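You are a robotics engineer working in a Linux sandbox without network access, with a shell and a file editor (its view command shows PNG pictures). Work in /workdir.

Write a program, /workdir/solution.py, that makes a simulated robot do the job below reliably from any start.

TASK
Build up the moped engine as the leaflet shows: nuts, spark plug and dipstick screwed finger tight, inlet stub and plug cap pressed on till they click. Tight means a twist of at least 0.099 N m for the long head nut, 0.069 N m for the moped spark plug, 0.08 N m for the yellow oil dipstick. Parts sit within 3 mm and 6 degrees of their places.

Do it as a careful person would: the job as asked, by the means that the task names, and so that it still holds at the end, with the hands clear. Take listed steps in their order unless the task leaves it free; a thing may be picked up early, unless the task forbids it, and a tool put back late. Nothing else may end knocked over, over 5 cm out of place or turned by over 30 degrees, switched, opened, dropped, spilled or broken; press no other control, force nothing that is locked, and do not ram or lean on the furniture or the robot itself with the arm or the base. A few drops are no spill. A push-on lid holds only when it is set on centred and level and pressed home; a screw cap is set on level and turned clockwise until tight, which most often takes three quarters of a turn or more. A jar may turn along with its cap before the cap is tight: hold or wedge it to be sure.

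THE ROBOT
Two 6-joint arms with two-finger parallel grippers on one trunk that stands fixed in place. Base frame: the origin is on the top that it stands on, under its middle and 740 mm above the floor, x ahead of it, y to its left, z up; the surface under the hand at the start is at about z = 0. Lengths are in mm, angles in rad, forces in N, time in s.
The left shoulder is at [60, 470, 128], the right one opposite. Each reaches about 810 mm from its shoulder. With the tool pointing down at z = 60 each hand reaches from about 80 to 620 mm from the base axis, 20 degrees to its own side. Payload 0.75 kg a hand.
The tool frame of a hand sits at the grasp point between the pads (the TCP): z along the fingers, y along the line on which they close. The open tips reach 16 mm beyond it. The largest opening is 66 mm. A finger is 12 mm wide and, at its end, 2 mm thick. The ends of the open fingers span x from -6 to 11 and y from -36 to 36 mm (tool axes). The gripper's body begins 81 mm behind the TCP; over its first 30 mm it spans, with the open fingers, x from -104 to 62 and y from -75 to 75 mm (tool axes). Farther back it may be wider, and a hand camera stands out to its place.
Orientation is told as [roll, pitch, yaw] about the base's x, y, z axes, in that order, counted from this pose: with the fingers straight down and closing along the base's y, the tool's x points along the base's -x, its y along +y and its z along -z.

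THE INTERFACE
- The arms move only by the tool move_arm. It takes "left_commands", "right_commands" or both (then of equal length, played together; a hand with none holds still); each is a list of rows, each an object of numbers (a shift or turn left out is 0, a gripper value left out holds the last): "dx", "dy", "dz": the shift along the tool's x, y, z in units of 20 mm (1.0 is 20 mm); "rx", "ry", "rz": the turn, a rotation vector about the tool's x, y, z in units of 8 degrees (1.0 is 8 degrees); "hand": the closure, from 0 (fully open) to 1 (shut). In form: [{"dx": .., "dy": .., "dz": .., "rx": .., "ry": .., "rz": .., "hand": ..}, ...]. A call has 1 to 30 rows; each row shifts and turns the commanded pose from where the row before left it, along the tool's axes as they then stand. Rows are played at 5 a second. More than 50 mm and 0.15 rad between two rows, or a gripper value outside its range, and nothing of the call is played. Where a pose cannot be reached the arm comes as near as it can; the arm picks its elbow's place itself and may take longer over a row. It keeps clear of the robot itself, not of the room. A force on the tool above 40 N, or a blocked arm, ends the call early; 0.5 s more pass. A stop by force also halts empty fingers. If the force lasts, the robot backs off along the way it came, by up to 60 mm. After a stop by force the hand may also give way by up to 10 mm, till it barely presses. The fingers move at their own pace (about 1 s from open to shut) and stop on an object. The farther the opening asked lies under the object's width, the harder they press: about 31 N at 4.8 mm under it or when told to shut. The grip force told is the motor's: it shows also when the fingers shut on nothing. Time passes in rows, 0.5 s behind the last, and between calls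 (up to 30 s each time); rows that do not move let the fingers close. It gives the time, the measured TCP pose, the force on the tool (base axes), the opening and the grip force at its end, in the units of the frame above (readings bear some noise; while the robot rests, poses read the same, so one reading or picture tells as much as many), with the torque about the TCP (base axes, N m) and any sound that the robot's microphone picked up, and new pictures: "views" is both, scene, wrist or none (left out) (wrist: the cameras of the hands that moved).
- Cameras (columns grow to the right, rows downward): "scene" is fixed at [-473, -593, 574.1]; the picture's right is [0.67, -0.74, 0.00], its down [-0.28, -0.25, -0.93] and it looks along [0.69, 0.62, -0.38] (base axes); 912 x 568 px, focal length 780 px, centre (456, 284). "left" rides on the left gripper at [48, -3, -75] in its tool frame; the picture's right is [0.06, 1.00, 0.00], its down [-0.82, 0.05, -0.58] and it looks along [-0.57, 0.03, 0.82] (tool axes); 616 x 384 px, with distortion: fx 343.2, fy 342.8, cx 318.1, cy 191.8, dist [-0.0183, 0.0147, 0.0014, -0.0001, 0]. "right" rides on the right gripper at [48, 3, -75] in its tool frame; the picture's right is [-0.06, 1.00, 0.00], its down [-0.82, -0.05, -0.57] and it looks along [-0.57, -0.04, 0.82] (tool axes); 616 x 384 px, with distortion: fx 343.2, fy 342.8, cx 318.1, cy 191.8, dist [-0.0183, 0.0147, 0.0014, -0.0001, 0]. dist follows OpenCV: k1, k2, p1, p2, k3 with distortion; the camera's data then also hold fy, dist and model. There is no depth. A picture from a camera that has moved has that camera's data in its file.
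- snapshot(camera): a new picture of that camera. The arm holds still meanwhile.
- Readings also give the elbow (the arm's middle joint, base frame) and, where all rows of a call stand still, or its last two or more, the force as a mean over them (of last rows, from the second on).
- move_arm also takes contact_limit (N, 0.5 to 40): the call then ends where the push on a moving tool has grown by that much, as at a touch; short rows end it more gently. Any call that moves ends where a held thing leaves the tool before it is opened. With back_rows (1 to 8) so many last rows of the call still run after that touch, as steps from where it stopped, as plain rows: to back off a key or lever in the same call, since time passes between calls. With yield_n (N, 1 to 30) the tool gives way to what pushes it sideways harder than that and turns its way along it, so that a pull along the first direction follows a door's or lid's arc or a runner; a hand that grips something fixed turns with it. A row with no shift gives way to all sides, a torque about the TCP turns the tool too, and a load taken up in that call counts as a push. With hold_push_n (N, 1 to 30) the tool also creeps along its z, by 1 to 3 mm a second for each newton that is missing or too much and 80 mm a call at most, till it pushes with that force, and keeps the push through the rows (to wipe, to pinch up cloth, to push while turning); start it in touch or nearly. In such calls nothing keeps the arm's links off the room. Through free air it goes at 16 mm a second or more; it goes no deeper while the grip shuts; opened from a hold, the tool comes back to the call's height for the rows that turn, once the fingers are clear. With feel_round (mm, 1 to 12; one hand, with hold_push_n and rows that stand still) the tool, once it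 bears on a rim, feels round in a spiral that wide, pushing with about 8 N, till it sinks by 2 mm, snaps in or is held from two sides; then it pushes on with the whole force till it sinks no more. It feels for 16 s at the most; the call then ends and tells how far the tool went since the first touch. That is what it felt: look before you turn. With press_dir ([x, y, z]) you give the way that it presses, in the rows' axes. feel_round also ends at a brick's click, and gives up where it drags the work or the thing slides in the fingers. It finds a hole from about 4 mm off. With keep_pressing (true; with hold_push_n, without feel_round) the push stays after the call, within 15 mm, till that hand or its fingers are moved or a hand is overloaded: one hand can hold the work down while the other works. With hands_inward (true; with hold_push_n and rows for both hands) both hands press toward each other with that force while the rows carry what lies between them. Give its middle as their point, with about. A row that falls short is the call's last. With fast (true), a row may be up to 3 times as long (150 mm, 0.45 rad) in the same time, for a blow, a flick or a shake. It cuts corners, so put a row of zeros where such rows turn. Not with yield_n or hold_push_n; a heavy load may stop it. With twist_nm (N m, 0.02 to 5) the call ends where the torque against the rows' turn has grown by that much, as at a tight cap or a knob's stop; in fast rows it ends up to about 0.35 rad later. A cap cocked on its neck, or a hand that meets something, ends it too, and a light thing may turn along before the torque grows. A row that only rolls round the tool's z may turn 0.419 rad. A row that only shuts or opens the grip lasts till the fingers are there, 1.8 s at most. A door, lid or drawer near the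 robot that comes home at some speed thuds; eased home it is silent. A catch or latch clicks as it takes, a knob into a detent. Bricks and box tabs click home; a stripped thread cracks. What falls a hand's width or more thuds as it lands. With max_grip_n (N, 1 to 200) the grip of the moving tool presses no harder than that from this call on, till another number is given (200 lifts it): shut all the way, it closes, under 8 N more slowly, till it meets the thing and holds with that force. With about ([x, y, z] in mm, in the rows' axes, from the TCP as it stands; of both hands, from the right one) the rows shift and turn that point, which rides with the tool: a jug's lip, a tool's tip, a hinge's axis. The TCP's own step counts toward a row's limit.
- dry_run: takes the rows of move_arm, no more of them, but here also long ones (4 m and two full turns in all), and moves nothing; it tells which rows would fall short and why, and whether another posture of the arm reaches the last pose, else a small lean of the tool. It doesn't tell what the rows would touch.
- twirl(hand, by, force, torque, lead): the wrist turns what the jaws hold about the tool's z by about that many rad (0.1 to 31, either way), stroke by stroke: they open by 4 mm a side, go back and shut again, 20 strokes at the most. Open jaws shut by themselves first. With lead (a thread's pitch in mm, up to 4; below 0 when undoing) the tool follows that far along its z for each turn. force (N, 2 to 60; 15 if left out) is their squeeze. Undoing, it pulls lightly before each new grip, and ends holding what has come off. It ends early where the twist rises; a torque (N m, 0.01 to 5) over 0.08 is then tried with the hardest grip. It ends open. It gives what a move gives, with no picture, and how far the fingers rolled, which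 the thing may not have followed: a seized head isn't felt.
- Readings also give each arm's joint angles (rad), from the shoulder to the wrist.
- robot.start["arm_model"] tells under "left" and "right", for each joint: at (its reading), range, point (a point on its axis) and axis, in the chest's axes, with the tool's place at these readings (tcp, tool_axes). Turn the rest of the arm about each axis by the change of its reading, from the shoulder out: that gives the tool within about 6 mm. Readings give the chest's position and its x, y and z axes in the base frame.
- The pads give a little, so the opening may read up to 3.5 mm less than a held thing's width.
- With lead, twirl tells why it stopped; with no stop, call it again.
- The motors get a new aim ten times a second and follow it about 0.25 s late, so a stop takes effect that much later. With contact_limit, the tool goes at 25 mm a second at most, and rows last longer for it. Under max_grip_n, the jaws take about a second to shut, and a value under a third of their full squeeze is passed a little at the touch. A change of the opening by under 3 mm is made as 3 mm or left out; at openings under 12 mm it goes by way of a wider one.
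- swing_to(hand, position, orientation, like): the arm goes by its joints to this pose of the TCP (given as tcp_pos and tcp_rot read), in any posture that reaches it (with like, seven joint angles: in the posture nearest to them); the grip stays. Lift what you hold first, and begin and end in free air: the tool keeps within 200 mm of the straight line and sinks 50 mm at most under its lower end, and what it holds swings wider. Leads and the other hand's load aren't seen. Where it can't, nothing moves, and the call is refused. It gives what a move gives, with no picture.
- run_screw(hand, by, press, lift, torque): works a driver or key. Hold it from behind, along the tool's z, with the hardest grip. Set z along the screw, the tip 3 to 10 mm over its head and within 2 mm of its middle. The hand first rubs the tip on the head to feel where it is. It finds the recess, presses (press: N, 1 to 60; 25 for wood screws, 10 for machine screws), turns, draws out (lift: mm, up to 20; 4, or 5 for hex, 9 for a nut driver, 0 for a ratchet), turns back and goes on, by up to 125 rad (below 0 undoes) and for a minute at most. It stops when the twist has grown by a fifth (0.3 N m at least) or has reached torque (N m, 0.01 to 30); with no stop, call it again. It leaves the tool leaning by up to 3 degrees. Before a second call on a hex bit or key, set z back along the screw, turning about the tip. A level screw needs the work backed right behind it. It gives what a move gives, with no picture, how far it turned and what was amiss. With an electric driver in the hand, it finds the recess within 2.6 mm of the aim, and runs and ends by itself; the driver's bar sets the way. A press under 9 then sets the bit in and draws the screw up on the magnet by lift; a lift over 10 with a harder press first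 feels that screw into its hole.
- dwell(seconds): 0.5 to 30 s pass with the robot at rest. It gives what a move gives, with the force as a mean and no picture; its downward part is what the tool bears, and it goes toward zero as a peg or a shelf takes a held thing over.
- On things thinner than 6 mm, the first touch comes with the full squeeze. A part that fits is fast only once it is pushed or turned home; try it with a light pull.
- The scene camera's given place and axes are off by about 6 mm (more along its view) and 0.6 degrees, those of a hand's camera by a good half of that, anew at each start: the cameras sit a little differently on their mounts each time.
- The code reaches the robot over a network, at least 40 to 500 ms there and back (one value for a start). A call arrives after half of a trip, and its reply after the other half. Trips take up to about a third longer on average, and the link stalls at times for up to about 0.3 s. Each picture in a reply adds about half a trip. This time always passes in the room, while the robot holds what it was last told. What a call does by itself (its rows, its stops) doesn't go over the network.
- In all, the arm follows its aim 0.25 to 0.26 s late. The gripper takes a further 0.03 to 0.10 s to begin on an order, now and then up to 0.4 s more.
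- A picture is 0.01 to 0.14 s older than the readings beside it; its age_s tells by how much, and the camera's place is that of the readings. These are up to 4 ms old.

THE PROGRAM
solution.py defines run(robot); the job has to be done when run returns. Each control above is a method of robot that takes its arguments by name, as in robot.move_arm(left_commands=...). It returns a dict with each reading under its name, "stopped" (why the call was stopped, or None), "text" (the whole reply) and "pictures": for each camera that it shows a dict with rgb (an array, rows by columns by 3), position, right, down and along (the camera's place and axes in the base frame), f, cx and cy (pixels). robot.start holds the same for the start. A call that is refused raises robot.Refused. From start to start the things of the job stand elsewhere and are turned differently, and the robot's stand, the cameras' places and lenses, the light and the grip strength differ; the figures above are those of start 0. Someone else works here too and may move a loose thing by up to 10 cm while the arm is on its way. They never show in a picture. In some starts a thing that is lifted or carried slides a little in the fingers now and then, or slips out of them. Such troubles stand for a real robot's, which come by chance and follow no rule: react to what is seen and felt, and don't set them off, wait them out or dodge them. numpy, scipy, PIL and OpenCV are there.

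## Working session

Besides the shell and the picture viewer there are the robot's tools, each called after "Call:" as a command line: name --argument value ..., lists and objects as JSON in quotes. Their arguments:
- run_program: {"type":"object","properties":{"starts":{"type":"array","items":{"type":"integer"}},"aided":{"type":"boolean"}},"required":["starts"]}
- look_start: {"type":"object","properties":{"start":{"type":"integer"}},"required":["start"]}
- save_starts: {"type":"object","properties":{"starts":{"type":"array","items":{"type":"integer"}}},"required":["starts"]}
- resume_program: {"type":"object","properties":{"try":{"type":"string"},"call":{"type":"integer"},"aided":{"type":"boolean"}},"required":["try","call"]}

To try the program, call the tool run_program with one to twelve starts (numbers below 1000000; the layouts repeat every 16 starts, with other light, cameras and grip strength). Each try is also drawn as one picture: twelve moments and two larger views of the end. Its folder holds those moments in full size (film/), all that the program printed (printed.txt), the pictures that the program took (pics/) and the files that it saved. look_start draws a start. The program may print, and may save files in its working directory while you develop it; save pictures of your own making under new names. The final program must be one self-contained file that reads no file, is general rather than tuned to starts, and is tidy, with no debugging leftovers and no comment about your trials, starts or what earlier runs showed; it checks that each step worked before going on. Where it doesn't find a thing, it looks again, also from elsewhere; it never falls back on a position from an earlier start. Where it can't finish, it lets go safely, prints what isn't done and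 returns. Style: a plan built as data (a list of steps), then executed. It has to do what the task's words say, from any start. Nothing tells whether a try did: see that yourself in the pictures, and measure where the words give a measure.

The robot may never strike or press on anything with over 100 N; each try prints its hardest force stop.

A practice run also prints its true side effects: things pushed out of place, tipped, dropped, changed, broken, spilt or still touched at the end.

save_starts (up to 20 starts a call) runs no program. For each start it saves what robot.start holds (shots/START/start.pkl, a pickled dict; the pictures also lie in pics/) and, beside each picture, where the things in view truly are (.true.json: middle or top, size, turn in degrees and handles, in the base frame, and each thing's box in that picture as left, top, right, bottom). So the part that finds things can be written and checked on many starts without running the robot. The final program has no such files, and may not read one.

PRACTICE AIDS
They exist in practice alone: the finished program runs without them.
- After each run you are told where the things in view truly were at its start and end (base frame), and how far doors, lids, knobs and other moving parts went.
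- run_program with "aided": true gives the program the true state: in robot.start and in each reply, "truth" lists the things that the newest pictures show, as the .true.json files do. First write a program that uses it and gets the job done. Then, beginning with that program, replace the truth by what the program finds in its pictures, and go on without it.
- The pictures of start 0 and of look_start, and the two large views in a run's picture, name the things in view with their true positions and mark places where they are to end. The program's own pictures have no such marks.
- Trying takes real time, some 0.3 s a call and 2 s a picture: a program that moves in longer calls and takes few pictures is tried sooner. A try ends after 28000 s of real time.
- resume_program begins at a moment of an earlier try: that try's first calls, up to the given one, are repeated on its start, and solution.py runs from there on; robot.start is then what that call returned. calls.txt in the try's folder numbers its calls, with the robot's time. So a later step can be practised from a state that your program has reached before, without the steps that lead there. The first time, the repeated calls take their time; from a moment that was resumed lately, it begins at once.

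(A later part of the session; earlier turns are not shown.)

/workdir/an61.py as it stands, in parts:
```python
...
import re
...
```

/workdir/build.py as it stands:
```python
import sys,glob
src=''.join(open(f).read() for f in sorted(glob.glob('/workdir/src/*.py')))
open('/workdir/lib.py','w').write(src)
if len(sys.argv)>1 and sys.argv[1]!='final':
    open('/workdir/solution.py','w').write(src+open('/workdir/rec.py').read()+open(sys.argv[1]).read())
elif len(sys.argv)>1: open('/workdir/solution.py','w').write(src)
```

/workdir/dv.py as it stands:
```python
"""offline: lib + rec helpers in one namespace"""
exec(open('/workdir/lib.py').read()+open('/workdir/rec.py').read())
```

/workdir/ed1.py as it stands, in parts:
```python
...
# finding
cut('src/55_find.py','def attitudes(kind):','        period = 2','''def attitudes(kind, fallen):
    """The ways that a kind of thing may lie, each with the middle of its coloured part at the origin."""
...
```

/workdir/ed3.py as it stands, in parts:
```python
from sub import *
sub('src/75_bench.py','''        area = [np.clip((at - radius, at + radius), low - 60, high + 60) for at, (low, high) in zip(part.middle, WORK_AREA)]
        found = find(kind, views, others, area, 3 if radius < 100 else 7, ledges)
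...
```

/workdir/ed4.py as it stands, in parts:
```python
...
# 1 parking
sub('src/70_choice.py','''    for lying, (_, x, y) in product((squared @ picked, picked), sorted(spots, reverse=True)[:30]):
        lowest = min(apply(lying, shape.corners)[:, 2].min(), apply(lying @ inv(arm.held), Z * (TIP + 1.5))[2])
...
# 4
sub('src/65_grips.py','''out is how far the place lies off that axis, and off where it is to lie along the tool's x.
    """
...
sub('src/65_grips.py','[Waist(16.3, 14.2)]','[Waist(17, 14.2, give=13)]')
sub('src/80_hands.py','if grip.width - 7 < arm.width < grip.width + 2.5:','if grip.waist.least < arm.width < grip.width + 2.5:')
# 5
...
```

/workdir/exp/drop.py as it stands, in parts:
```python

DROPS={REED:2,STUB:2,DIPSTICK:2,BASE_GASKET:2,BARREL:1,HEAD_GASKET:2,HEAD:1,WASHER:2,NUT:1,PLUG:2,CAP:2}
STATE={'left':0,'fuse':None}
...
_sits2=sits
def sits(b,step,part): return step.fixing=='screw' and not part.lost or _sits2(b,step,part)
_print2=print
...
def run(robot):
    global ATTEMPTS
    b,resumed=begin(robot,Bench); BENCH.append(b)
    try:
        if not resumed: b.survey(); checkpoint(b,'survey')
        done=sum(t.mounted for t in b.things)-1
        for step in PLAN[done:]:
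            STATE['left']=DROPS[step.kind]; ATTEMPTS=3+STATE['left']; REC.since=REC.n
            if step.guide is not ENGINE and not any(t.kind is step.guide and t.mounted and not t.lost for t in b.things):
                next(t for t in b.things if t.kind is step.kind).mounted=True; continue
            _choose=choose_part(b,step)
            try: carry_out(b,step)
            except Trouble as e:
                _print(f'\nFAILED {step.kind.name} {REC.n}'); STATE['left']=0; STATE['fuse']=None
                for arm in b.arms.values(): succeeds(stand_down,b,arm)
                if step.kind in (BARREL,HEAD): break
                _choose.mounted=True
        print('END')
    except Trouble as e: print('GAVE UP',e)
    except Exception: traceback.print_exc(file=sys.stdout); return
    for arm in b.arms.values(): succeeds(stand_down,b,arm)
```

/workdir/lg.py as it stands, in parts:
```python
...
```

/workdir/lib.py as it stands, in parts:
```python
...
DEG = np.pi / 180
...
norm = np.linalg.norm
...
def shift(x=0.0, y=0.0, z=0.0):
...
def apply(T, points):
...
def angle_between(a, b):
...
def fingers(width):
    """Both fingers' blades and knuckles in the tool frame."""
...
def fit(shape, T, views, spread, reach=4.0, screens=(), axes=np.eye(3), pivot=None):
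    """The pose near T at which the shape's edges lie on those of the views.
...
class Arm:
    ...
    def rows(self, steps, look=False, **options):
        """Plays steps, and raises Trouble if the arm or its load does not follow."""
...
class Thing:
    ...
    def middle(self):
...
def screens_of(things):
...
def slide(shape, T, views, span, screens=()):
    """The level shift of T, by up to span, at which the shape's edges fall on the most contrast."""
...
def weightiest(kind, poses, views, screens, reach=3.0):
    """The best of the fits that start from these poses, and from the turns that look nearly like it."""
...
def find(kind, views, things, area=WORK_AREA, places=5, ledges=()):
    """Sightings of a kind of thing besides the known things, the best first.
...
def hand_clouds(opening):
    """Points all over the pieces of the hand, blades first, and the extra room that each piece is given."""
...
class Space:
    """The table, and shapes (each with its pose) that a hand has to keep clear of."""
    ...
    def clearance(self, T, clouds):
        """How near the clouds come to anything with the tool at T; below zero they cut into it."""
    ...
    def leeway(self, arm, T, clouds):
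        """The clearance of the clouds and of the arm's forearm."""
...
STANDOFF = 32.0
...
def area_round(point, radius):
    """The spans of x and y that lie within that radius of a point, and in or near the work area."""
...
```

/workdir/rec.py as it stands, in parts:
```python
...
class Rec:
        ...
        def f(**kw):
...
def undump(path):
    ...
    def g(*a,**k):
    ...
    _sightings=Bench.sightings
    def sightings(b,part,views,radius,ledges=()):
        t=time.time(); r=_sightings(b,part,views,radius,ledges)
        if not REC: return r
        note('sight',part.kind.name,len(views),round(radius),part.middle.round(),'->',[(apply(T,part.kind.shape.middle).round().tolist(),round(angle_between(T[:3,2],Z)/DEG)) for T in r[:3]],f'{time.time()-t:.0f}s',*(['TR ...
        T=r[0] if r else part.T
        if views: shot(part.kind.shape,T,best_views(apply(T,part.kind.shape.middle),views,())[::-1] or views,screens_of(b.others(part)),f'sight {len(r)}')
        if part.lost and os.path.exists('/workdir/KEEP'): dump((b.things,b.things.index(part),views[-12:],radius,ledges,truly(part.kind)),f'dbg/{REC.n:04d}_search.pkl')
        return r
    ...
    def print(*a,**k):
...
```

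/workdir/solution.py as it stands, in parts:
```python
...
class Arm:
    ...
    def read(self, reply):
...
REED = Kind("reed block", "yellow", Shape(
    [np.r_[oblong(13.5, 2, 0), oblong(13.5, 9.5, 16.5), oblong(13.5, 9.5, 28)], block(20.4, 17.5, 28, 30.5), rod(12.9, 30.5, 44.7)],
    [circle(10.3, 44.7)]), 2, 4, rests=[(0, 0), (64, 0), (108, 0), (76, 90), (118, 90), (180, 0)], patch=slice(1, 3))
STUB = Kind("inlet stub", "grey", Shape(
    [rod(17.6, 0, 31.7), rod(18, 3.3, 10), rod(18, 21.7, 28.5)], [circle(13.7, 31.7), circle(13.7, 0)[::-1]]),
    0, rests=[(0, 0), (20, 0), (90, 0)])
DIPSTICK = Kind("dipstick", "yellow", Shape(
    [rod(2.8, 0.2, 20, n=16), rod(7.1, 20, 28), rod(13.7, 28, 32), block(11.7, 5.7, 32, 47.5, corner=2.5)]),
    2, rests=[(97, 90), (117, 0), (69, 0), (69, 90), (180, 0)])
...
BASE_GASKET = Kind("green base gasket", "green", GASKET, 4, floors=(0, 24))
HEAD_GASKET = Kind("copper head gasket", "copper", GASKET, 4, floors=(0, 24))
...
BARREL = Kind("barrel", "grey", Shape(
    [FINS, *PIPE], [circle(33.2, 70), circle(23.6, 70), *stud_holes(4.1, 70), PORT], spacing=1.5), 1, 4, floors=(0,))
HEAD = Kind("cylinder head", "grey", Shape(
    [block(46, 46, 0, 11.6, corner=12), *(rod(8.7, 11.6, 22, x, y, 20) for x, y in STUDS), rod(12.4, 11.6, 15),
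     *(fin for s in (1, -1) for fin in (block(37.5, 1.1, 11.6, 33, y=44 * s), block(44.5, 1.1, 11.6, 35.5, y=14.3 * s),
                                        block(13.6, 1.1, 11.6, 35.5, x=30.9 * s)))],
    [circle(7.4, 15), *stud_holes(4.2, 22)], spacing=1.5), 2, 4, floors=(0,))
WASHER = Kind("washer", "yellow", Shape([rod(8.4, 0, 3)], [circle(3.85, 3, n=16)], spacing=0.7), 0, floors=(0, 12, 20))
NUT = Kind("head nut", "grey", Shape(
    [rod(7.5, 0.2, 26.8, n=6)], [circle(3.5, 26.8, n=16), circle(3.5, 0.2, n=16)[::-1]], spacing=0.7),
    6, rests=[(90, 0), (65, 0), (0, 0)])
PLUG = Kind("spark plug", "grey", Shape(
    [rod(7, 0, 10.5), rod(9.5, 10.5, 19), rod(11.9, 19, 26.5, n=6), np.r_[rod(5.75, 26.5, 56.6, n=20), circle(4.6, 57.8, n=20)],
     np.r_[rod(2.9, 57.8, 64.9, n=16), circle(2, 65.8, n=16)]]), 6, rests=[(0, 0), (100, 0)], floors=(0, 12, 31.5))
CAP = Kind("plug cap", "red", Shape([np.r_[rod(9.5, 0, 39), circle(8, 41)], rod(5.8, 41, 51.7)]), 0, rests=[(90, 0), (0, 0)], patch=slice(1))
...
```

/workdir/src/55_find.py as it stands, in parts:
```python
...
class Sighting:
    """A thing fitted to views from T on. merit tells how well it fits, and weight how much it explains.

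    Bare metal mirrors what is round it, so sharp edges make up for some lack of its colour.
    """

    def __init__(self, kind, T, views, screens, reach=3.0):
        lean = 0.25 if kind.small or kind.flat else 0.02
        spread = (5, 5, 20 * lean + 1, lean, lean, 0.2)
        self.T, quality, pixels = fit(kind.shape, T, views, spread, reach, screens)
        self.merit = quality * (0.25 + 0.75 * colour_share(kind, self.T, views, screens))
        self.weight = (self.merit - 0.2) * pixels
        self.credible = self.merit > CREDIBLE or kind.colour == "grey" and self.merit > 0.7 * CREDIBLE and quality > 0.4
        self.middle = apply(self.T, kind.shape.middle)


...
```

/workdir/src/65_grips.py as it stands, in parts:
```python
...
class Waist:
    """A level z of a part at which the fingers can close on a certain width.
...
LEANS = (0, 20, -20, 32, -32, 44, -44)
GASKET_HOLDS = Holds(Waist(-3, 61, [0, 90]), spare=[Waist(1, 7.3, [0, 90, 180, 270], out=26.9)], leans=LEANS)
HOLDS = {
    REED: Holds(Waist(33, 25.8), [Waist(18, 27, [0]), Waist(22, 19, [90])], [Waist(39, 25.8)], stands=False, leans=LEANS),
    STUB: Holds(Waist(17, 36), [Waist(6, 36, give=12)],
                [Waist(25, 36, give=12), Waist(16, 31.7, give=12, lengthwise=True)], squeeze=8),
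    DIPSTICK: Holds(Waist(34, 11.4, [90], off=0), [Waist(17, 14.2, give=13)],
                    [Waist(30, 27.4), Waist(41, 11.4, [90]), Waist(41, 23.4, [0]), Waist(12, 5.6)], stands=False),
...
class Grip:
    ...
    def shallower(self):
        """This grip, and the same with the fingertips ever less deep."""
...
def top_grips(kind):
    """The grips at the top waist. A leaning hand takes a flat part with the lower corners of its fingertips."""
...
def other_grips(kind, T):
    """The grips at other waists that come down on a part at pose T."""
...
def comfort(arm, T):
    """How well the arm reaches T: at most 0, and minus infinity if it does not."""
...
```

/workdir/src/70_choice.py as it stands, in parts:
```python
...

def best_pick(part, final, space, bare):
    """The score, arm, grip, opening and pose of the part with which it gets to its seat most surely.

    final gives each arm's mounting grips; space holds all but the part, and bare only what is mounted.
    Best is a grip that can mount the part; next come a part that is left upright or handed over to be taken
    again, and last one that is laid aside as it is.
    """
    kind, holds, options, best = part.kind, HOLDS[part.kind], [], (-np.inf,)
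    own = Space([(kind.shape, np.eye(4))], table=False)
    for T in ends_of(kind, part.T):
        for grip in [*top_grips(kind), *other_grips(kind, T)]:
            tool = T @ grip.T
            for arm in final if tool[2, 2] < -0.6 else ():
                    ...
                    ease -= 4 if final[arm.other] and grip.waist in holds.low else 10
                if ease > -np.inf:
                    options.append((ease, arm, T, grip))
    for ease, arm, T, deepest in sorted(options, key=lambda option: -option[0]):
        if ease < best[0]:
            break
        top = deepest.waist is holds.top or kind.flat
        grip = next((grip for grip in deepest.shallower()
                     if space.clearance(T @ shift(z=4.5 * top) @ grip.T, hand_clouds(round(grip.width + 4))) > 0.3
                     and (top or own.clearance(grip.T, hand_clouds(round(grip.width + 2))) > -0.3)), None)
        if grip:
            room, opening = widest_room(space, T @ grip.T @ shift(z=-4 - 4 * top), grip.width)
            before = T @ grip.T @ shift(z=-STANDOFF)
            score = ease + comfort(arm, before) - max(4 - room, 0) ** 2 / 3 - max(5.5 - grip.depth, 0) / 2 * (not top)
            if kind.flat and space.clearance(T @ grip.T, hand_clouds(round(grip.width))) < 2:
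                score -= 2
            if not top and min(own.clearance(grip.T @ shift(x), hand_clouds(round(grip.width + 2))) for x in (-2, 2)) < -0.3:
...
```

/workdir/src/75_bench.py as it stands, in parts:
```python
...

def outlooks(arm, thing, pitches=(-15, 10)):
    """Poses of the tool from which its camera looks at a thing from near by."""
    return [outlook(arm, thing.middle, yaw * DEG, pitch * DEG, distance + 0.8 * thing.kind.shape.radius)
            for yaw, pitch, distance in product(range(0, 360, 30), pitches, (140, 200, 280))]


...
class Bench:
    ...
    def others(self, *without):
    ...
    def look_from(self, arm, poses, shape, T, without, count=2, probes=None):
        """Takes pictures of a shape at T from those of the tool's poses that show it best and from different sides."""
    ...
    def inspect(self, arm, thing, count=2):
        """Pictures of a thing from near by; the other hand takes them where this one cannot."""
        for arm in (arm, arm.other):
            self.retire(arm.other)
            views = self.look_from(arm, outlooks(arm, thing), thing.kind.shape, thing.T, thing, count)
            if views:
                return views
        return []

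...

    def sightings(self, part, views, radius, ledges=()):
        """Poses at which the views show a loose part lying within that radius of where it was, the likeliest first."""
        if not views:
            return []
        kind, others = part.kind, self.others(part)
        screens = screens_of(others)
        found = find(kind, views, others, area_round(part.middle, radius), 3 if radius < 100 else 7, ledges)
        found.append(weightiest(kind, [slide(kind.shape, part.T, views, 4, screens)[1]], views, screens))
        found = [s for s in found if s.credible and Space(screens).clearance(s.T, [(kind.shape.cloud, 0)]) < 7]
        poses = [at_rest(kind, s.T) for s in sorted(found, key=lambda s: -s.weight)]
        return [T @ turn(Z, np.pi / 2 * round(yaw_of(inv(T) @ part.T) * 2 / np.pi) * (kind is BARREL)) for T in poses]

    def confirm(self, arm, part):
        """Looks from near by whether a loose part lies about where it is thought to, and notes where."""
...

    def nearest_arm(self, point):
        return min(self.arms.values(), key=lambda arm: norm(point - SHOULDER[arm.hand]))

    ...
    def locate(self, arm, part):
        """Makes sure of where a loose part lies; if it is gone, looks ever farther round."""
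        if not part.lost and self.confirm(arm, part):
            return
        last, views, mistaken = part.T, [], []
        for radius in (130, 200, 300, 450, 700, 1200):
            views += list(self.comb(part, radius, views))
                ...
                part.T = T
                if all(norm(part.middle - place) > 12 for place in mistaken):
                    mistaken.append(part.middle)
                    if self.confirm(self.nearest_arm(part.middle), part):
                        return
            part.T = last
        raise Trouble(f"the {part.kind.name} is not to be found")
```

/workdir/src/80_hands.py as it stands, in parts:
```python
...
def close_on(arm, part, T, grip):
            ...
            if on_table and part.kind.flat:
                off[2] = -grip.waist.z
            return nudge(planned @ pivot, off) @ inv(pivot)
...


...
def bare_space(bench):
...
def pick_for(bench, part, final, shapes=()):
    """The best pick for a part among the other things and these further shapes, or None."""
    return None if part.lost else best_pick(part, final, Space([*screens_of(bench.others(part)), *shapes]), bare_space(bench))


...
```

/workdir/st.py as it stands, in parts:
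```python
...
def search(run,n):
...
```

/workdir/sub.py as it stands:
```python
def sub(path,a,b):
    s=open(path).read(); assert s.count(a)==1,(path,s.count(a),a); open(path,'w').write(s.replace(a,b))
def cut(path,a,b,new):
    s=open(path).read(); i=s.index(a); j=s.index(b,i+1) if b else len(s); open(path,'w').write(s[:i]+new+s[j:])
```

View /tmp/m.png

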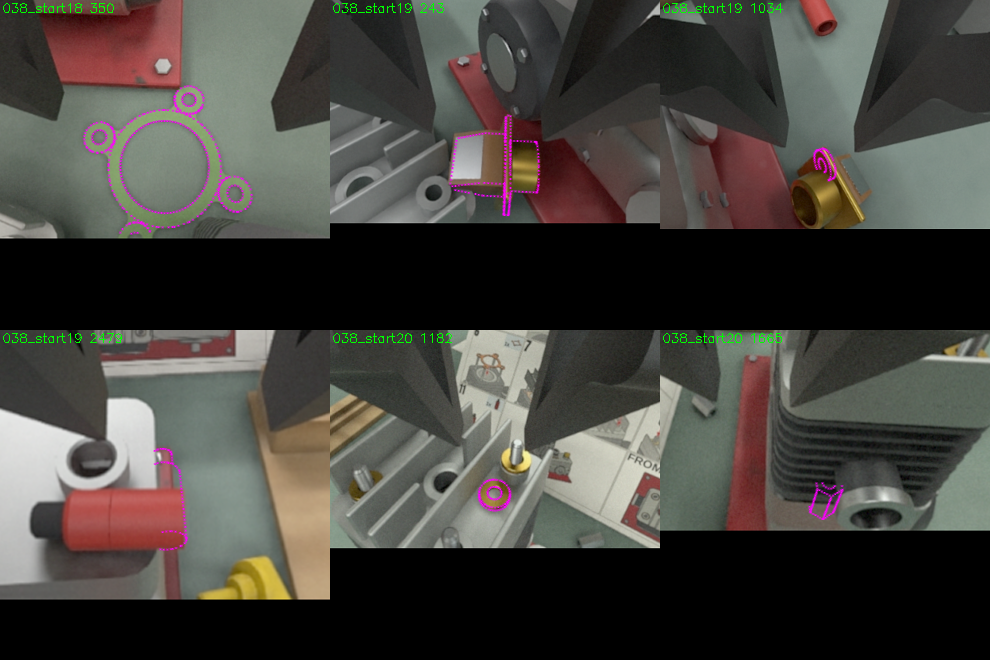

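```bash
cd /workdir && cat > an63.py <<'E'
from st import *
import sys
for s in sys.argv[1:]:
    run=f'038_start{s}'
    for p in sorted(glob.glob(f'runs/{run}/dbg/*_search.pkl')):
        things,i,views,radius,ledges,true=undump(p); part=things[i]
        if radius>125 or not views or not part.kind.small: continue
        kind=part.kind; others=[t for t in things if t is not part and not t.lost]; screens=screens_of(others)
        found=find(kind,views,others,area_round(part.middle,radius),3,ledges)
        found.append(weightiest(kind,[slide(kind.shape,part.T,views,4,screens)[1]],views,screens))
        found=sorted(found,key=lambda s:-s.weight); f=found[0]
        q=fit(kind.shape,f.T,views,(1,1,1,.02,.02,.02),2,screens)
        d=min([norm(f.middle-t) for t in true]+[999]); d0=min([norm(part.middle-t) for t in true]+[999])
        print(s,os.path.basename(p)[:4],f'{kind.name:10s}',len(views),f'cand {d0:4.0f} best {d:4.0f} merit {f.merit:.2f} q {q[1]:.2f} px {q[2]:.0f} w {f.weight:.0f} clear {Space(screens).clearance(f.T,[(kind.shape.cloud,0)]):.1f}',f.credible,f.middle.round(),flush=True)
E
(OMP_NUM_THREADS=1 timeout 570 python3 an63.py 16 17 18 19 > /tmp/a.txt 2>&1 &  OMP_NUM_THREADS=1 timeout 570 python3 an63.py 20 21 22 23 > /tmp/b.txt 2>&1; wait); cat /tmp/a.txt /tmp/b.txt | sort -k3,3 -s | cut -c1-130 | awk '{$1=$1};1' | head -170
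```

```text
17 0173 dipstick 3 cand 2 best 4 merit 0.55 q 0.60 px 1659 w 573 clear 1.2 True [ 52. -89. 17.]
17 0206 dipstick 3 cand 4 best 5 merit 0.53 q 0.58 px 1696 w 553 clear 1.5 True [ 62. -143. 17.]
18 0191 dipstick 3 cand 4 best 5 merit 0.44 q 0.49 px 1747 w 426 clear -0.2 True [66. 62. 16.]
18 0232 dipstick 3 cand 2 best 3 merit 0.53 q 0.58 px 1649 w 546 clear 0.5 True [ 157. -139. 16.]
18 0262 dipstick 3 cand 4 best 4 merit 0.46 q 0.48 px 1716 w 439 clear 0.5 True [ 90. -41. 24.]
19 0370 dipstick 3 cand 2 best 3 merit 0.50 q 0.56 px 1764 w 533 clear 1.2 True [ 178. -167. 17.]
19 0464 dipstick 3 cand 3 best 3 merit 0.49 q 0.54 px 1764 w 504 clear 1.3 True [ 277. -106. 17.]
20 0427 dipstick 3 cand 1 best 1 merit 0.56 q 0.61 px 1647 w 590 clear -0.5 True [152. 29. 15.]
20 0466 dipstick 3 cand 4 best 1 merit 0.55 q 0.61 px 1614 w 571 clear 0.4 True [ 3. -150. 12.]
21 0341 dipstick 3 cand 2 best 2 merit 0.51 q 0.58 px 1750 w 545 clear 0.7 True [ 273. -215. 28.]
21 0371 dipstick 3 cand 1 best 1 merit 0.55 q 0.59 px 1677 w 580 clear -0.3 True [ 160. -222. 16.]
22 0277 dipstick 3 cand 3 best 3 merit 0.60 q 0.63 px 1583 w 632 clear 0.4 True [186. 39. 14.]
22 0333 dipstick 3 cand 13 best 12 merit 0.30 q 0.35 px 1628 w 171 clear 1.3 True [320. -30. 128.]
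22 0357 dipstick 3 cand 13 best 12 merit 0.30 q 0.35 px 1612 w 169 clear 1.0 True [320. -30. 128.]
23 0443 dipstick 3 cand 6 best 5 merit 0.47 q 0.52 px 1752 w 470 clear 0.9 True [ 223. -127. 29.]
23 0506 dipstick 3 cand 6 best 6 merit 0.50 q 0.56 px 1612 w 478 clear 0.4 True [379. 159. 12.]
17 1092 head nut 3 cand 8 best 9 merit 0.37 q 0.63 px 1068 w 181 clear -0.2 True [ 331. -311. 18.]
17 1138 head nut 3 cand 56 best 56 merit 0.24 q 0.36 px 899 w 37 clear -4.4 False [251. -11. 81.]
17 1206 head nut 3 cand 466 best 470 merit 0.08 q 0.10 px 145 w -13 clear -0.7 False [ 1. 568. 25.]
17 1230 head nut 3 cand 7 best 6 merit 0.36 q 0.70 px 1053 w 169 clear 0.3 True [261. 46. 98.]
17 1313 head nut 3 cand 5 best 5 merit 0.40 q 0.59 px 1136 w 229 clear 0.2 True [116. -83. 7.]
17 1465 head nut 3 cand 5 best 5 merit 0.38 q 0.59 px 1094 w 181 clear 0.2 True [185. 108. 7.]
19 1473 head nut 3 cand 3 best 3 merit 0.43 q 0.63 px 1132 w 256 clear 0.6 True [ 219. -122. 7.]
19 1568 head nut 3 cand 3 best 3 merit 0.34 q 0.54 px 1221 w 173 clear 0.9 True [205. -58. 8.]
19 1597 head nut 3 cand 2 best 2 merit 0.34 q 0.53 px 1063 w 147 clear -0.8 True [169. -62. 7.]
19 1771 head nut 3 cand 107 best 109 merit 0.19 q 0.32 px 533 w -6 clear -2.6 False [258. 43. 103.]
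19 1803 head nut 3 cand 31 best 14 merit 0.24 q 0.39 px 421 w 16 clear -3.6 False [319. 65. 222.]
19 1816 head nut 1 cand 463 best 461 merit 0.11 q 0.22 px 205 w -19 clear 6.4 False [ 652. -179. 19.]
19 1849 head nut 3 cand 896 best 898 merit 0.05 q 0.13 px 1164 w -179 clear 0.4 False [ -86. -711. 11.]
19 1876 head nut 3 cand 55 best 35 merit 0.25 q 0.39 px 836 w 17 clear 4.4 False [289. 57. 221.]
19 1914 head nut 1 cand 460 best 463 merit 0.16 q 0.23 px 205 w -8 clear 7.5 False [ 654. -184. 25.]
19 1983 head nut 3 cand 32 best 31 merit 0.15 q 0.24 px 1149 w -57 clear 1.5 False [304. 124. 221.]
19 2042 head nut 3 cand 40 best 33 merit 0.32 q 0.43 px 249 w 37 clear 2.5 True [287. 56. 217.]
20 1426 head nut 3 cand 4 best 4 merit 0.38 q 0.60 px 1149 w 205 clear -0.0 True [ 456. -222. 7.]
20 1512 head nut 3 cand 999 best 999 merit 0.13 q 0.40 px 970 w -73 clear -2.5 False [234. -67. 6.]
20 1535 head nut 3 cand 999 best 999 merit 0.24 q 0.40 px 890 w 38 clear 5.3 False [124. 15. 19.]
20 1556 head nut 3 cand 999 best 999 merit 0.24 q 0.31 px 503 w 20 clear -2.2 False [318. 3. 105.]
20 1621 head nut 3 cand 999 best 999 merit 0.00 q 0.06 px 52 w -0 clear -14.0 False [300. -23. 83.]
20 1644 head nut 3 cand 999 best 999 merit 0.25 q 0.37 px 483 w 22 clear -0.2 False [334. 56. 116.]
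20 1665 head nut 3 cand 999 best 999 merit 0.31 q 0.26 px 204 w 4 clear -8.3 True [310. 152. 108.]
20 1701 head nut 3 cand 999 best 999 merit 0.47 q 0.64 px 1059 w 281 clear 0.3 True [ 428. -167. 7.]
23 1615 head nut 3 cand 5 best 6 merit 0.51 q 0.71 px 1158 w 364 clear 0.1 True [139. 38. 7.]
23 1710 head nut 3 cand 4 best 4 merit 0.30 q 0.60 px 1067 w 102 clear 0.4 True [ 309. -158. 19.]
23 1738 head nut 3 cand 5 best 5 merit 0.34 q 0.59 px 1078 w 158 clear -0.5 True [ 301. -157. 19.]
23 1865 head nut 3 cand 5 best 5 merit 0.30 q 0.54 px 1072 w 103 clear -0.1 True [ 300. -126. 19.]
23 1968 head nut 3 cand 999 best 999 merit 0.44 q 0.70 px 1143 w 273 clear 0.1 True [ 57. 105. 7.]
19 0279 inlet stub 3 cand 1 best 3 merit 0.46 q 0.51 px 2748 w 715 clear -3.9 True [ 164. -110. 19.]
20 0287 inlet stub 3 cand 999 best 999 merit 0.08 q 0.23 px 369 w -45 clear -2.4 False [242. 184. 19.]
20 0332 inlet stub 3 cand 999 best 999 merit 0.05 q 0.15 px 2527 w -376 clear 0.4 False [656. 369. 19.]
21 0217 inlet stub 3 cand 1 best 2 merit 0.47 q 0.55 px 2914 w 786 clear -1.0 True [113. 6. 17.]
21 0245 inlet stub 3 cand 3 best 1 merit 0.45 q 0.58 px 3067 w 771 clear -0.8 True [88. -8. 15.]
23 0315 inlet stub 3 cand 6 best 5 merit 0.35 q 0.47 px 3372 w 498 clear -0.6 True [117. -16. 15.]
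17 1753 plug cap 3 cand 999 best 999 merit 0.55 q 0.63 px 1234 w 432 clear -2.1 True [406. -91. 8.]
17 1831 plug cap 3 cand 999 best 999 merit 0.71 q 0.72 px 1095 w 558 clear 0.5 True [52. 83. 10.]
19 2350 plug cap 3 cand 2 best 2 merit 0.68 q 0.69 px 848 w 407 clear -7.1 True [162. -86. 11.]
19 2479 plug cap 3 cand 26 best 102 merit 0.37 q 0.48 px 142 w 23 clear -5.5 True [329. -74. 23.]
19 2508 plug cap 3 cand 4 best 5 merit 0.59 q 0.66 px 1162 w 452 clear 0.8 True [272. -53. 102.]
23 2188 plug cap 3 cand 999 best 999 merit 0.51 q 0.58 px 1168 w 366 clear -0.1 True [165. -92. 10.]
16 0062 reed block 3 cand 3 best 2 merit 0.44 q 0.57 px 2780 w 680 clear 0.7 True [414. 172. 14.]
16 0112 reed block 3 cand 2 best 2 merit 0.38 q 0.47 px 2591 w 467 clear 0.8 True [368. -29. 19.]
19 0082 reed block 3 cand 7 best 6 merit 0.44 q 0.54 px 2693 w 658 clear -0.7 True [391. 206. 13.]
19 0144 reed block 3 cand 6 best 6 merit 0.22 q 0.33 px 2326 w 41 clear -2.4 False [210. 63. 19.]
19 0239 reed block 3 cand 6 best 6 merit 0.36 q 0.51 px 2213 w 350 clear -0.9 True [211. 62. 20.]
20 0097 reed block 3 cand 1 best 1 merit 0.48 q 0.53 px 2778 w 781 clear -0.4 True [ 74. -52. 13.]
20 0168 reed block 3 cand 3 best 3 merit 0.46 q 0.52 px 2761 w 708 clear 0.7 True [387. 207. 14.]
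21 0090 reed block 3 cand 1 best 1 merit 0.49 q 0.56 px 2756 w 792 clear 0.5 True [ 256. -163. 25.]
21 0144 reed block 3 cand 1 best 1 merit 0.45 q 0.53 px 2617 w 658 clear -0.6 True [425. 206. 19.]
22 0064 reed block 3 cand 2 best 2 merit 0.42 q 0.51 px 2765 w 596 clear 0.7 True [210. -36. 17.]
22 0094 reed block 3 cand 3 best 3 merit 0.45 q 0.53 px 2685 w 683 clear -0.2 True [199. -44. 14.]
23 0096 reed block 3 cand 11 best 6 merit 0.41 q 0.56 px 2182 w 463 clear -2.3 True [16. 96. 19.]
23 0134 reed block 3 cand 6 best 6 merit 0.42 q 0.50 px 2547 w 569 clear -0.5 True [108. -16. 19.]
23 0198 reed block 3 cand 6 best 6 merit 0.49 q 0.58 px 2232 w 639 clear 0.3 True [ 50. 107. 22.]
17 1579 spark plug 3 cand 6 best 4 merit 0.44 q 0.57 px 1929 w 458 clear 1.0 True [138. 35. 34.]
17 1623 spark plug 3 cand 9 best 8 merit 0.27 q 0.42 px 1537 w 117 clear 2.6 True [206. 82. 19.]
17 1669 spark plug 3 cand 4 best 5 merit 0.41 q 0.58 px 1880 w 402 clear 0.8 True [ 78. -57. 11.]
19 2075 spark plug 3 cand 5 best 4 merit 0.57 q 0.67 px 1752 w 655 clear 1.7 True [ 324. -179. 47.]
19 2128 spark plug 3 cand 4 best 4 merit 0.41 q 0.59 px 1951 w 402 clear -0.2 True [ 72. 204. 10.]
23 2070 spark plug 3 cand 999 best 999 merit 0.47 q 0.60 px 1928 w 518 clear 1.7 True [137. 35. 35.]
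23 2099 spark plug 3 cand 999 best 999 merit 0.46 q 0.65 px 2019 w 534 clear 0.1 True [73. 78. 10.]
17 0669 washer 3 cand 5 best 5 merit 0.63 q 0.76 px 747 w 323 clear 0.1 True [115. -91. 2.]
17 0740 washer 3 cand 4 best 4 merit 0.63 q 0.77 px 743 w 324 clear 0.2 True [114. -97. 2.]
17 0771 washer 3 cand 3 best 5 merit 0.60 q 0.74 px 736 w 297 clear 0.3 True [126. -41. 2.]
17 0842 washer 3 cand 5 best 5 merit 0.62 q 0.75 px 743 w 314 clear -0.4 True [115. -95. 1.]
17 0887 washer 3 cand 7 best 6 merit 0.60 q 0.72 px 728 w 290 clear -0.4 True [ 177. -121. 1.]
17 0972 washer 3 cand 6 best 7 merit 0.60 q 0.73 px 742 w 300 clear -0.2 True [ 183. -220. 2.]
17 1000 washer 3 cand 5 best 5 merit 0.62 q 0.76 px 707 w 301 clear -0.7 True [ 131. -128. 1.]
19 0750 washer 3 cand 2 best 2 merit 0.50 q 0.62 px 736 w 218 clear 0.4 True [167. -47. 2.]
19 0784 washer 3 cand 3 best 2 merit 0.57 q 0.66 px 733 w 267 clear 0.5 True [177. -42. 3.]
19 0990 washer 3 cand 88 best 90 merit 0.30 q 0.41 px 419 w 41 clear -5.4 False [196. 53. 28.]
19 0997 washer 3 cand 105 best 87 merit 0.48 q 0.56 px 188 w 46 clear -1.5 True [195. 48. 27.]
19 1034 washer 3 cand 90 best 91 merit 0.31 q 0.40 px 431 w 48 clear -4.4 True [199. 49. 28.]
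19 1060 washer 3 cand 90 best 90 merit 0.32 q 0.41 px 435 w 52 clear -4.5 True [198. 48. 26.]
19 1085 washer 3 cand 91 best 91 merit 0.39 q 0.54 px 356 w 69 clear -5.3 True [200. 48. 23.]
19 1144 washer 3 cand 5 best 3 merit 0.60 q 0.72 px 727 w 293 clear -0.7 True [139. 91. 1.]
19 1179 washer 3 cand 4 best 4 merit 0.64 q 0.78 px 735 w 326 clear -1.0 True [138. 93. 1.]
19 1303 washer 3 cand 7 best 6 merit 0.51 q 0.69 px 741 w 229 clear -0.1 True [208. 285. 2.]
19 1334 washer 3 cand 6 best 6 merit 0.47 q 0.63 px 738 w 198 clear 0.1 True [207. 287. 2.]
20 0781 washer 3 cand 1 best 1 merit 0.55 q 0.74 px 738 w 255 clear -1.0 True [142. 34. 1.]
20 0873 washer 3 cand 1 best 2 merit 0.59 q 0.76 px 596 w 235 clear -1.9 True [187. 64. 0.]
20 0908 washer 3 cand 1 best 2 merit 0.59 q 0.74 px 596 w 230 clear -1.5 True [188. 67. 0.]
20 1055 washer 3 cand 2 best 2 merit 0.51 q 0.71 px 734 w 229 clear -0.7 True [146. 16. 1.]
20 1140 washer 3 cand 600 best 600 merit 0.05 q 0.18 px 721 w -111 clear -0.1 False [612. 585. 6.]
20 1178 washer 3 cand 4 best 3 merit 0.54 q 0.71 px 661 w 224 clear -0.1 True [303. 81. 186.]
20 1220 washer 3 cand 2 best 7 merit 0.17 q 0.34 px 248 w -7 clear 1.8 False [ 280. -233. 21.]
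20 1313 washer 3 cand 2 best 3 merit 0.66 q 0.75 px 746 w 342 clear 0.3 True [ 278. -232. 14.]
20 1362 washer 3 cand 2 best 2 merit 0.59 q 0.74 px 711 w 278 clear -1.7 True [141. 31. 0.]
23 1135 washer 3 cand 201 best 183 merit 0.15 q 0.24 px 665 w -35 clear 1.5 False [ 290. -337. 71.]
23 1301 washer 3 cand 170 best 184 merit 0.17 q 0.29 px 579 w -14 clear 3.2 False [ 291. -335. 77.]
23 1317 washer 3 cand 221 best 199 merit 0.21 q 0.30 px 490 w 3 clear 3.7 False [ 297. -350. 77.]
23 1375 washer 3 cand 7 best 6 merit 0.65 q 0.80 px 677 w 308 clear -0.5 True [190. 129. 1.]
23 1412 washer 3 cand 999 best 999 merit 0.64 q 0.78 px 742 w 325 clear -0.0 True [174. 106. 2.]
23 1519 washer 3 cand 4 best 4 merit 0.58 q 0.67 px 749 w 287 clear 1.2 True [ 204. -180. 22.]
```

```bash
cd /workdir && cat > ed5.py <<'E'
from sub import *
sub('src/55_find.py','''merit tells how well it fits, and weight how much it explains.
''','''merit tells how well it fits, weight how much it explains, and
    evidence how much of that its edges alone bear out.
''')
sub('src/55_find.py','''        self.weight = (self.merit - 0.2) * pixels
''','''        self.weight, self.evidence = (self.merit - 0.2) * pixels, (quality - 0.3) * pixels
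''')
sub('src/75_bench.py','''    def sightings(self, part, views, radius, ledges=()):''','''    def sightings(self, part, views, radius, ledges=(), evidence=-np.inf):''')
sub('src/75_bench.py','''        found = [s for s in found if s.credible and Space''','''        found = [s for s in found if s.credible and s.evidence > evidence and Space''')
cut('src/75_bench.py','    def confirm(self','    def nearest_arm','''    def confirm(self, part, views):
        """Finds from views from near by whether a loose part lies about where it is thought to, and notes where."""
        fallen = ([apply(part.T, part.kind.shape.corners)[:, 2].min()], 110) if part.lost else ()
        poses = self.sightings(part, views, part.kind.shape.radius + 25, *fallen)
        part.T, part.lost = (poses[0], False) if poses else (part.T, True)
        return not part.lost

''')
sub('src/75_bench.py','''        if not part.lost and self.confirm(arm, part):
            return
        last, views, mistaken = part.T, [], []
''','''        if not part.lost and self.confirm(part, self.inspect(arm, part)):
            return
        last, views, tried = part.T, [], []
''')
sub('src/75_bench.py','''                if all(norm(part.middle - place) > 12 for place in mistaken):
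                    mistaken.append(part.middle)
                    if self.confirm(self.nearest_arm(part.middle), part):
                        return
''','''                if sum(norm(part.middle - place) < 12 for place in tried) < 2:
                    tried.append(part.middle)
                    close = self.inspect(self.nearest_arm(part.middle), part, 3)
                    if self.confirm(part, close):
                        return
                    views += close
''')
sub('src/75_bench.py','''def outlooks(arm, thing, pitches=(-15, 10)):''','''def outlooks(arm, thing, pitches=(-15, 10), first=0):''')
sub('src/75_bench.py','product(range(0, 360, 30), pitches, (140, 200, 280))]','product(range(first, 360, 30), pitches, (140, 200, 280))]')
sub('src/75_bench.py','''            views = self.look_from(arm, outlooks(arm, thing), thing.kind.shape, thing.T, thing, count)
''','''            poses = outlooks(arm, thing, first=self.random.integers(30) * thing.lost)
            views = self.look_from(arm, poses, thing.kind.shape, thing.T, thing, count)
''')
sub('src/65_grips.py','spare=[Waist(1, 7.3, [0, 90, 180, 270], out=26.9)]','spare=[Waist(1, 7.3, [a for a in range(0, 360, 15) if a % 90 in (0, 15, 75)], out=26.9)]')
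sub('rec.py','''    def sightings(b,part,views,radius,ledges=()):
        t=time.time(); r=_sightings(b,part,views,radius,ledges)''','''    def sightings(b,part,views,radius,ledges=(),*a):
        t=time.time(); r=_sightings(b,part,views,radius,ledges,*a)''')
E
python3 ed5.py; python3 build.py; cat > an64.py <<'E'
from st import *
import collections
for run,n in (('038_start18',350),('038_start19',243),('038_start20',1182)):
    b,part,views,radius,ledges,true=search(run,n)
    part.T=b.sightings(part,views,radius,ledges)[0]; part.lost=False
    space=Space(screens_of(b.others(part))); kind=part.kind; rows=[]
    for grip in [*top_grips(kind),*other_grips(kind,part.T)]:
        tool=part.T@grip.T
        for arm in b.arms.values():
            if tool[2,2]<-0.6 and comfort(arm,tool)>-np.inf:
                top=grip.waist is HOLDS[kind].top or kind.flat
                c=max((space.clearance(part.T@shift(z=4.5*top)@g.T,hand_clouds(round(g.width+4))),g.depth) for g in grip.shallower())
                rows.append((round(c[0],1),c[1],arm.hand,grip.waist.z,round(angle_between(tool[:3,2],-Z)/DEG),round(space.clearance(tool@shift(z=-STANDOFF),hand_clouds(round(grip.width+5))),1),round(space.leeway(arm,tool,[]),1),round(comfort(arm,tool),1)))
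    print(run,len(rows)); [print('  ',*r) for r in sorted(rows,reverse=True)[:7]]
    print([ (t.kind.name,t.middle.round()) for t in b.others(part) if norm((t.middle-part.middle)[:2])<150])
E
OMP_NUM_THREADS=1 timeout 560 python3 an64.py 2>&1 | cut -c1-300 | tail -40
```

```text
038_start18 200
   1.9 3 left 1 0 11.4 25.0 -0.9
   1.9 3 left 1 0 10.0 25.0 -0.0
   1.9 3 left 1 0 9.9 25.0 -0.0
   1.9 3 left 1 0 8.8 25.0 -1.3
   0.0 3 left 1 24 14.6 25.0 -0.2
   0.0 3 left 1 24 10.0 25.0 -0.1
   0.0 3 left 1 24 7.1 25.0 -0.1
[('barrel', array([176., 290.,  35.])), ('cylinder head', array([325., 282.,  18.])), ('head nut', array([121., 145.,   7.]))]
038_start19 173
   -0.6 4 right 18 37 5.9 25.0 -0.9
   -0.6 4 right 18 37 4.8 25.0 -0.9
   -0.6 4 left 18 37 5.9 25.0 -0.4
   -0.6 4 left 18 37 4.8 25.0 -0.4
   -0.6 3 right 18 25 5.2 25.0 -0.4
   -0.6 3 right 18 14 5.4 25.0 -0.1
   -0.6 3 left 18 25 5.2 25.0 -0.2
[('engine', array([298.,  49., 106.])), ('cylinder head', array([144.,  83.,  18.])), ('plug cap', array([150., -71.,   9.]))]
038_start20 177
   -1.0 4 left -3 32 1.4 25.0 -0.4
   -1.0 4 left -3 20 2.3 25.0 -0.5
   -1.1 4 right -3 44 -1.0 25.0 -0.2
   -1.1 4 right -3 44 -1.0 25.0 -0.3
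   -1.1 4 right -3 44 -1.1 25.0 -1.3
   -1.1 4 right -3 44 -1.1 25.0 -1.5
   -1.1 4 right -3 32 2.0 25.0 -0.5
[('engine', array([294.,  55., 106.])), ('barrel', array([293., 117., 137.])), ('cylinder head', array([293., 106., 191.])), ('green base gasket', array([294., 106., 101.])), ('copper head gasket', array([294., 107., 172.])), ('dipstick', array([295., -38., 104.])), ('reed block', array([294.,  24.,
```

```bash
cd /workdir && cat > ed6.py <<'E'
from sub import *
sub('src/70_choice.py','def best_pick(part, final, space, bare):','def best_pick(part, final, space, bare, needed):')
sub('src/70_choice.py','''final gives each arm's mounting grips; space holds all but the part, and bare only what is mounted.
''','''final gives each arm's mounting grips; space holds all but the part, and bare only what is mounted;
    needed is the least room beside the fingers.
''')
sub('src/70_choice.py','hand_clouds(round(grip.width + 4))) > 0.3','hand_clouds(round(grip.width + 4))) > needed')
sub('src/80_hands.py','''    """The best pick for a part among the other things and these further shapes, or None."""
    return None if part.lost else best_pick(part, final, Space([*screens_of(bench.others(part)), *shapes]), bare_space(bench))
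''','''    """The best pick for a part among the other things and these further shapes, or None; at need the fingers may graze."""
    space, bare = Space([*screens_of(bench.others(part)), *shapes]), bare_space(bench)
    return None if part.lost else best_pick(part, final, space, bare, 0.3) or best_pick(part, final, space, bare, -1.3)
''')
E
python3 ed6.py; python3 build.py; OMP_NUM_THREADS=1 timeout 560 python3 an61.py 2>&1 | cut -c1-200 | tail -40; python3 lg.py 038_start23 608 617 | cut -c1-220
```

```text
038_start18 350 green base gasket [223. 217.   1.] 0 -12.0 l z1 d4 lean0 open19 0s
038_start19 243 reed block [211.  62.  20.] 87 -12.7 l z18 d9 lean111 open35 1s
038_start19 1034 washer [199.  49.  28.] 68 none 0s
038_start19 2479 plug cap [329. -74.  22.] 90 none 2s
038_start20 1182 washer [303.  81. 186.] 0 -10.5 l z-3 d4 lean0 open25 0s
038_start20 1665 head nut [310. 152. 108.] 0 none 9s
038_start22 647 copper head gasket [388. 202.   7.] 9 -11.3 l z-3 d4 lean20 open66 0s
038_start22 679 cylinder head [323. 245.  18.] 0 -4.3 l z18 d4 lean20 open43 0s
038_start23 645 green base gasket [205. 205.  16.] 12 -10.7 l z1 d9 lean23 open19 0s
038_start23 766 copper head gasket [128. 204.   1.] 0 -12.1 l z1 d4 lean0 open19 0s
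609 L 24 V [197.7 332.3 112.2] [-1.1 1.8 -1.3] [-0.05 -0.01 0.03] 66.0 0.1
 # sight green base gasket 3 73 [204. 350. 22.] -> [([204.0, 350.0, 22.0], 26)] 2s TRUE [[212, 349, 21]]
 # pick green base gasket [204. 350. 22.] ((-1.9), 'left', 'z', -3, 'd', 4, 'open', 66, 'tilt', 26) 0.0s
610 L 2 G200} [197.9 332.0 112.6] [-0.3 0.9 -0.7] [-0.04 -0.01 0.02] 66.0 0.1
612 L 30  [214.9 365.0 65.8] [0.2 -0.3 1.5] [0.02 0.02 -0.07] 66.0 0.1
613 L 12 V [217.2 370.8 55.1] [0.9 -0.5 0.8] [0.01 0.03 -0.04] 66.0 0.0
614 L 4  [215.4 363.9 39.5] [0.4 0.0 1.4] [0.07 0.03 0.02] 66.0 0.1
615 L 4  [214.2 362.2 34.4] [0.3 0.1 1.9] [-0.03 0.06 0.04] 66.0 0.1  L hand out of reach approached as far as the arm can: row 2 (row 2: the arm would meet the robot's b
616 1525.2 swing_to L 0 {'hand': 'L'} [213.6 362.4 34.1] [-1.2 -0.3 -0.7] [-0.04 -0.07 -0.02] 66.0 0.0
 # bring TROUBLE the left arm was short of its aim
 # Trouble: the left arm was short of its aim.
617 L 5  [218.6 376.4 63.0] [-0.4 -1.4 -2.3] [-0.03 -0.09 0.01] 66.0 0.1
 # pick green base gasket [205. 350. 22.] ((-3.0), 'left', 'z', -3, 'd', 4, 'open', 66, 'tilt', 26) 0.0s
```

```bash
cd /workdir && cat > ed7.py <<'E'
from sub import *
sub('src/80_hands.py','off[2] = -grip.waist.z','off[2] = -HOLDS[part.kind].top.z')
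sub('exp/drop.py',"step.fixing=='screw' and not part.lost or","step.fixing=='screw' and part.guided and not part.lost or")
sub('exp/drop.py',"DROPS={REED:2,STUB:2,DIPSTICK:2,BASE_GASKET:2,BARREL:1,HEAD_GASKET:2,HEAD:1,WASHER:2,NUT:1,PLUG:2,CAP:2}","DROPS={REED:1,STUB:1,DIPSTICK:1,BASE_GASKET:1,BARREL:0,HEAD_GASKET:1,HEAD:int(os.getcwd()[-1])%2,WASHER:1,NUT:1,PLUG:1,CAP:1}")
sub('exp/drop.py',"ATTEMPTS=3+STATE['left']","ATTEMPTS=4+STATE['left']")
E
python3 ed7.py; python3 build.py exp/drop.py; python3 -c "import ast;ast.parse(open('solution.py').read())"; df -h /workdir | tail -1
```

```text
/dev/vda        252G   36G   46G  45% /
```

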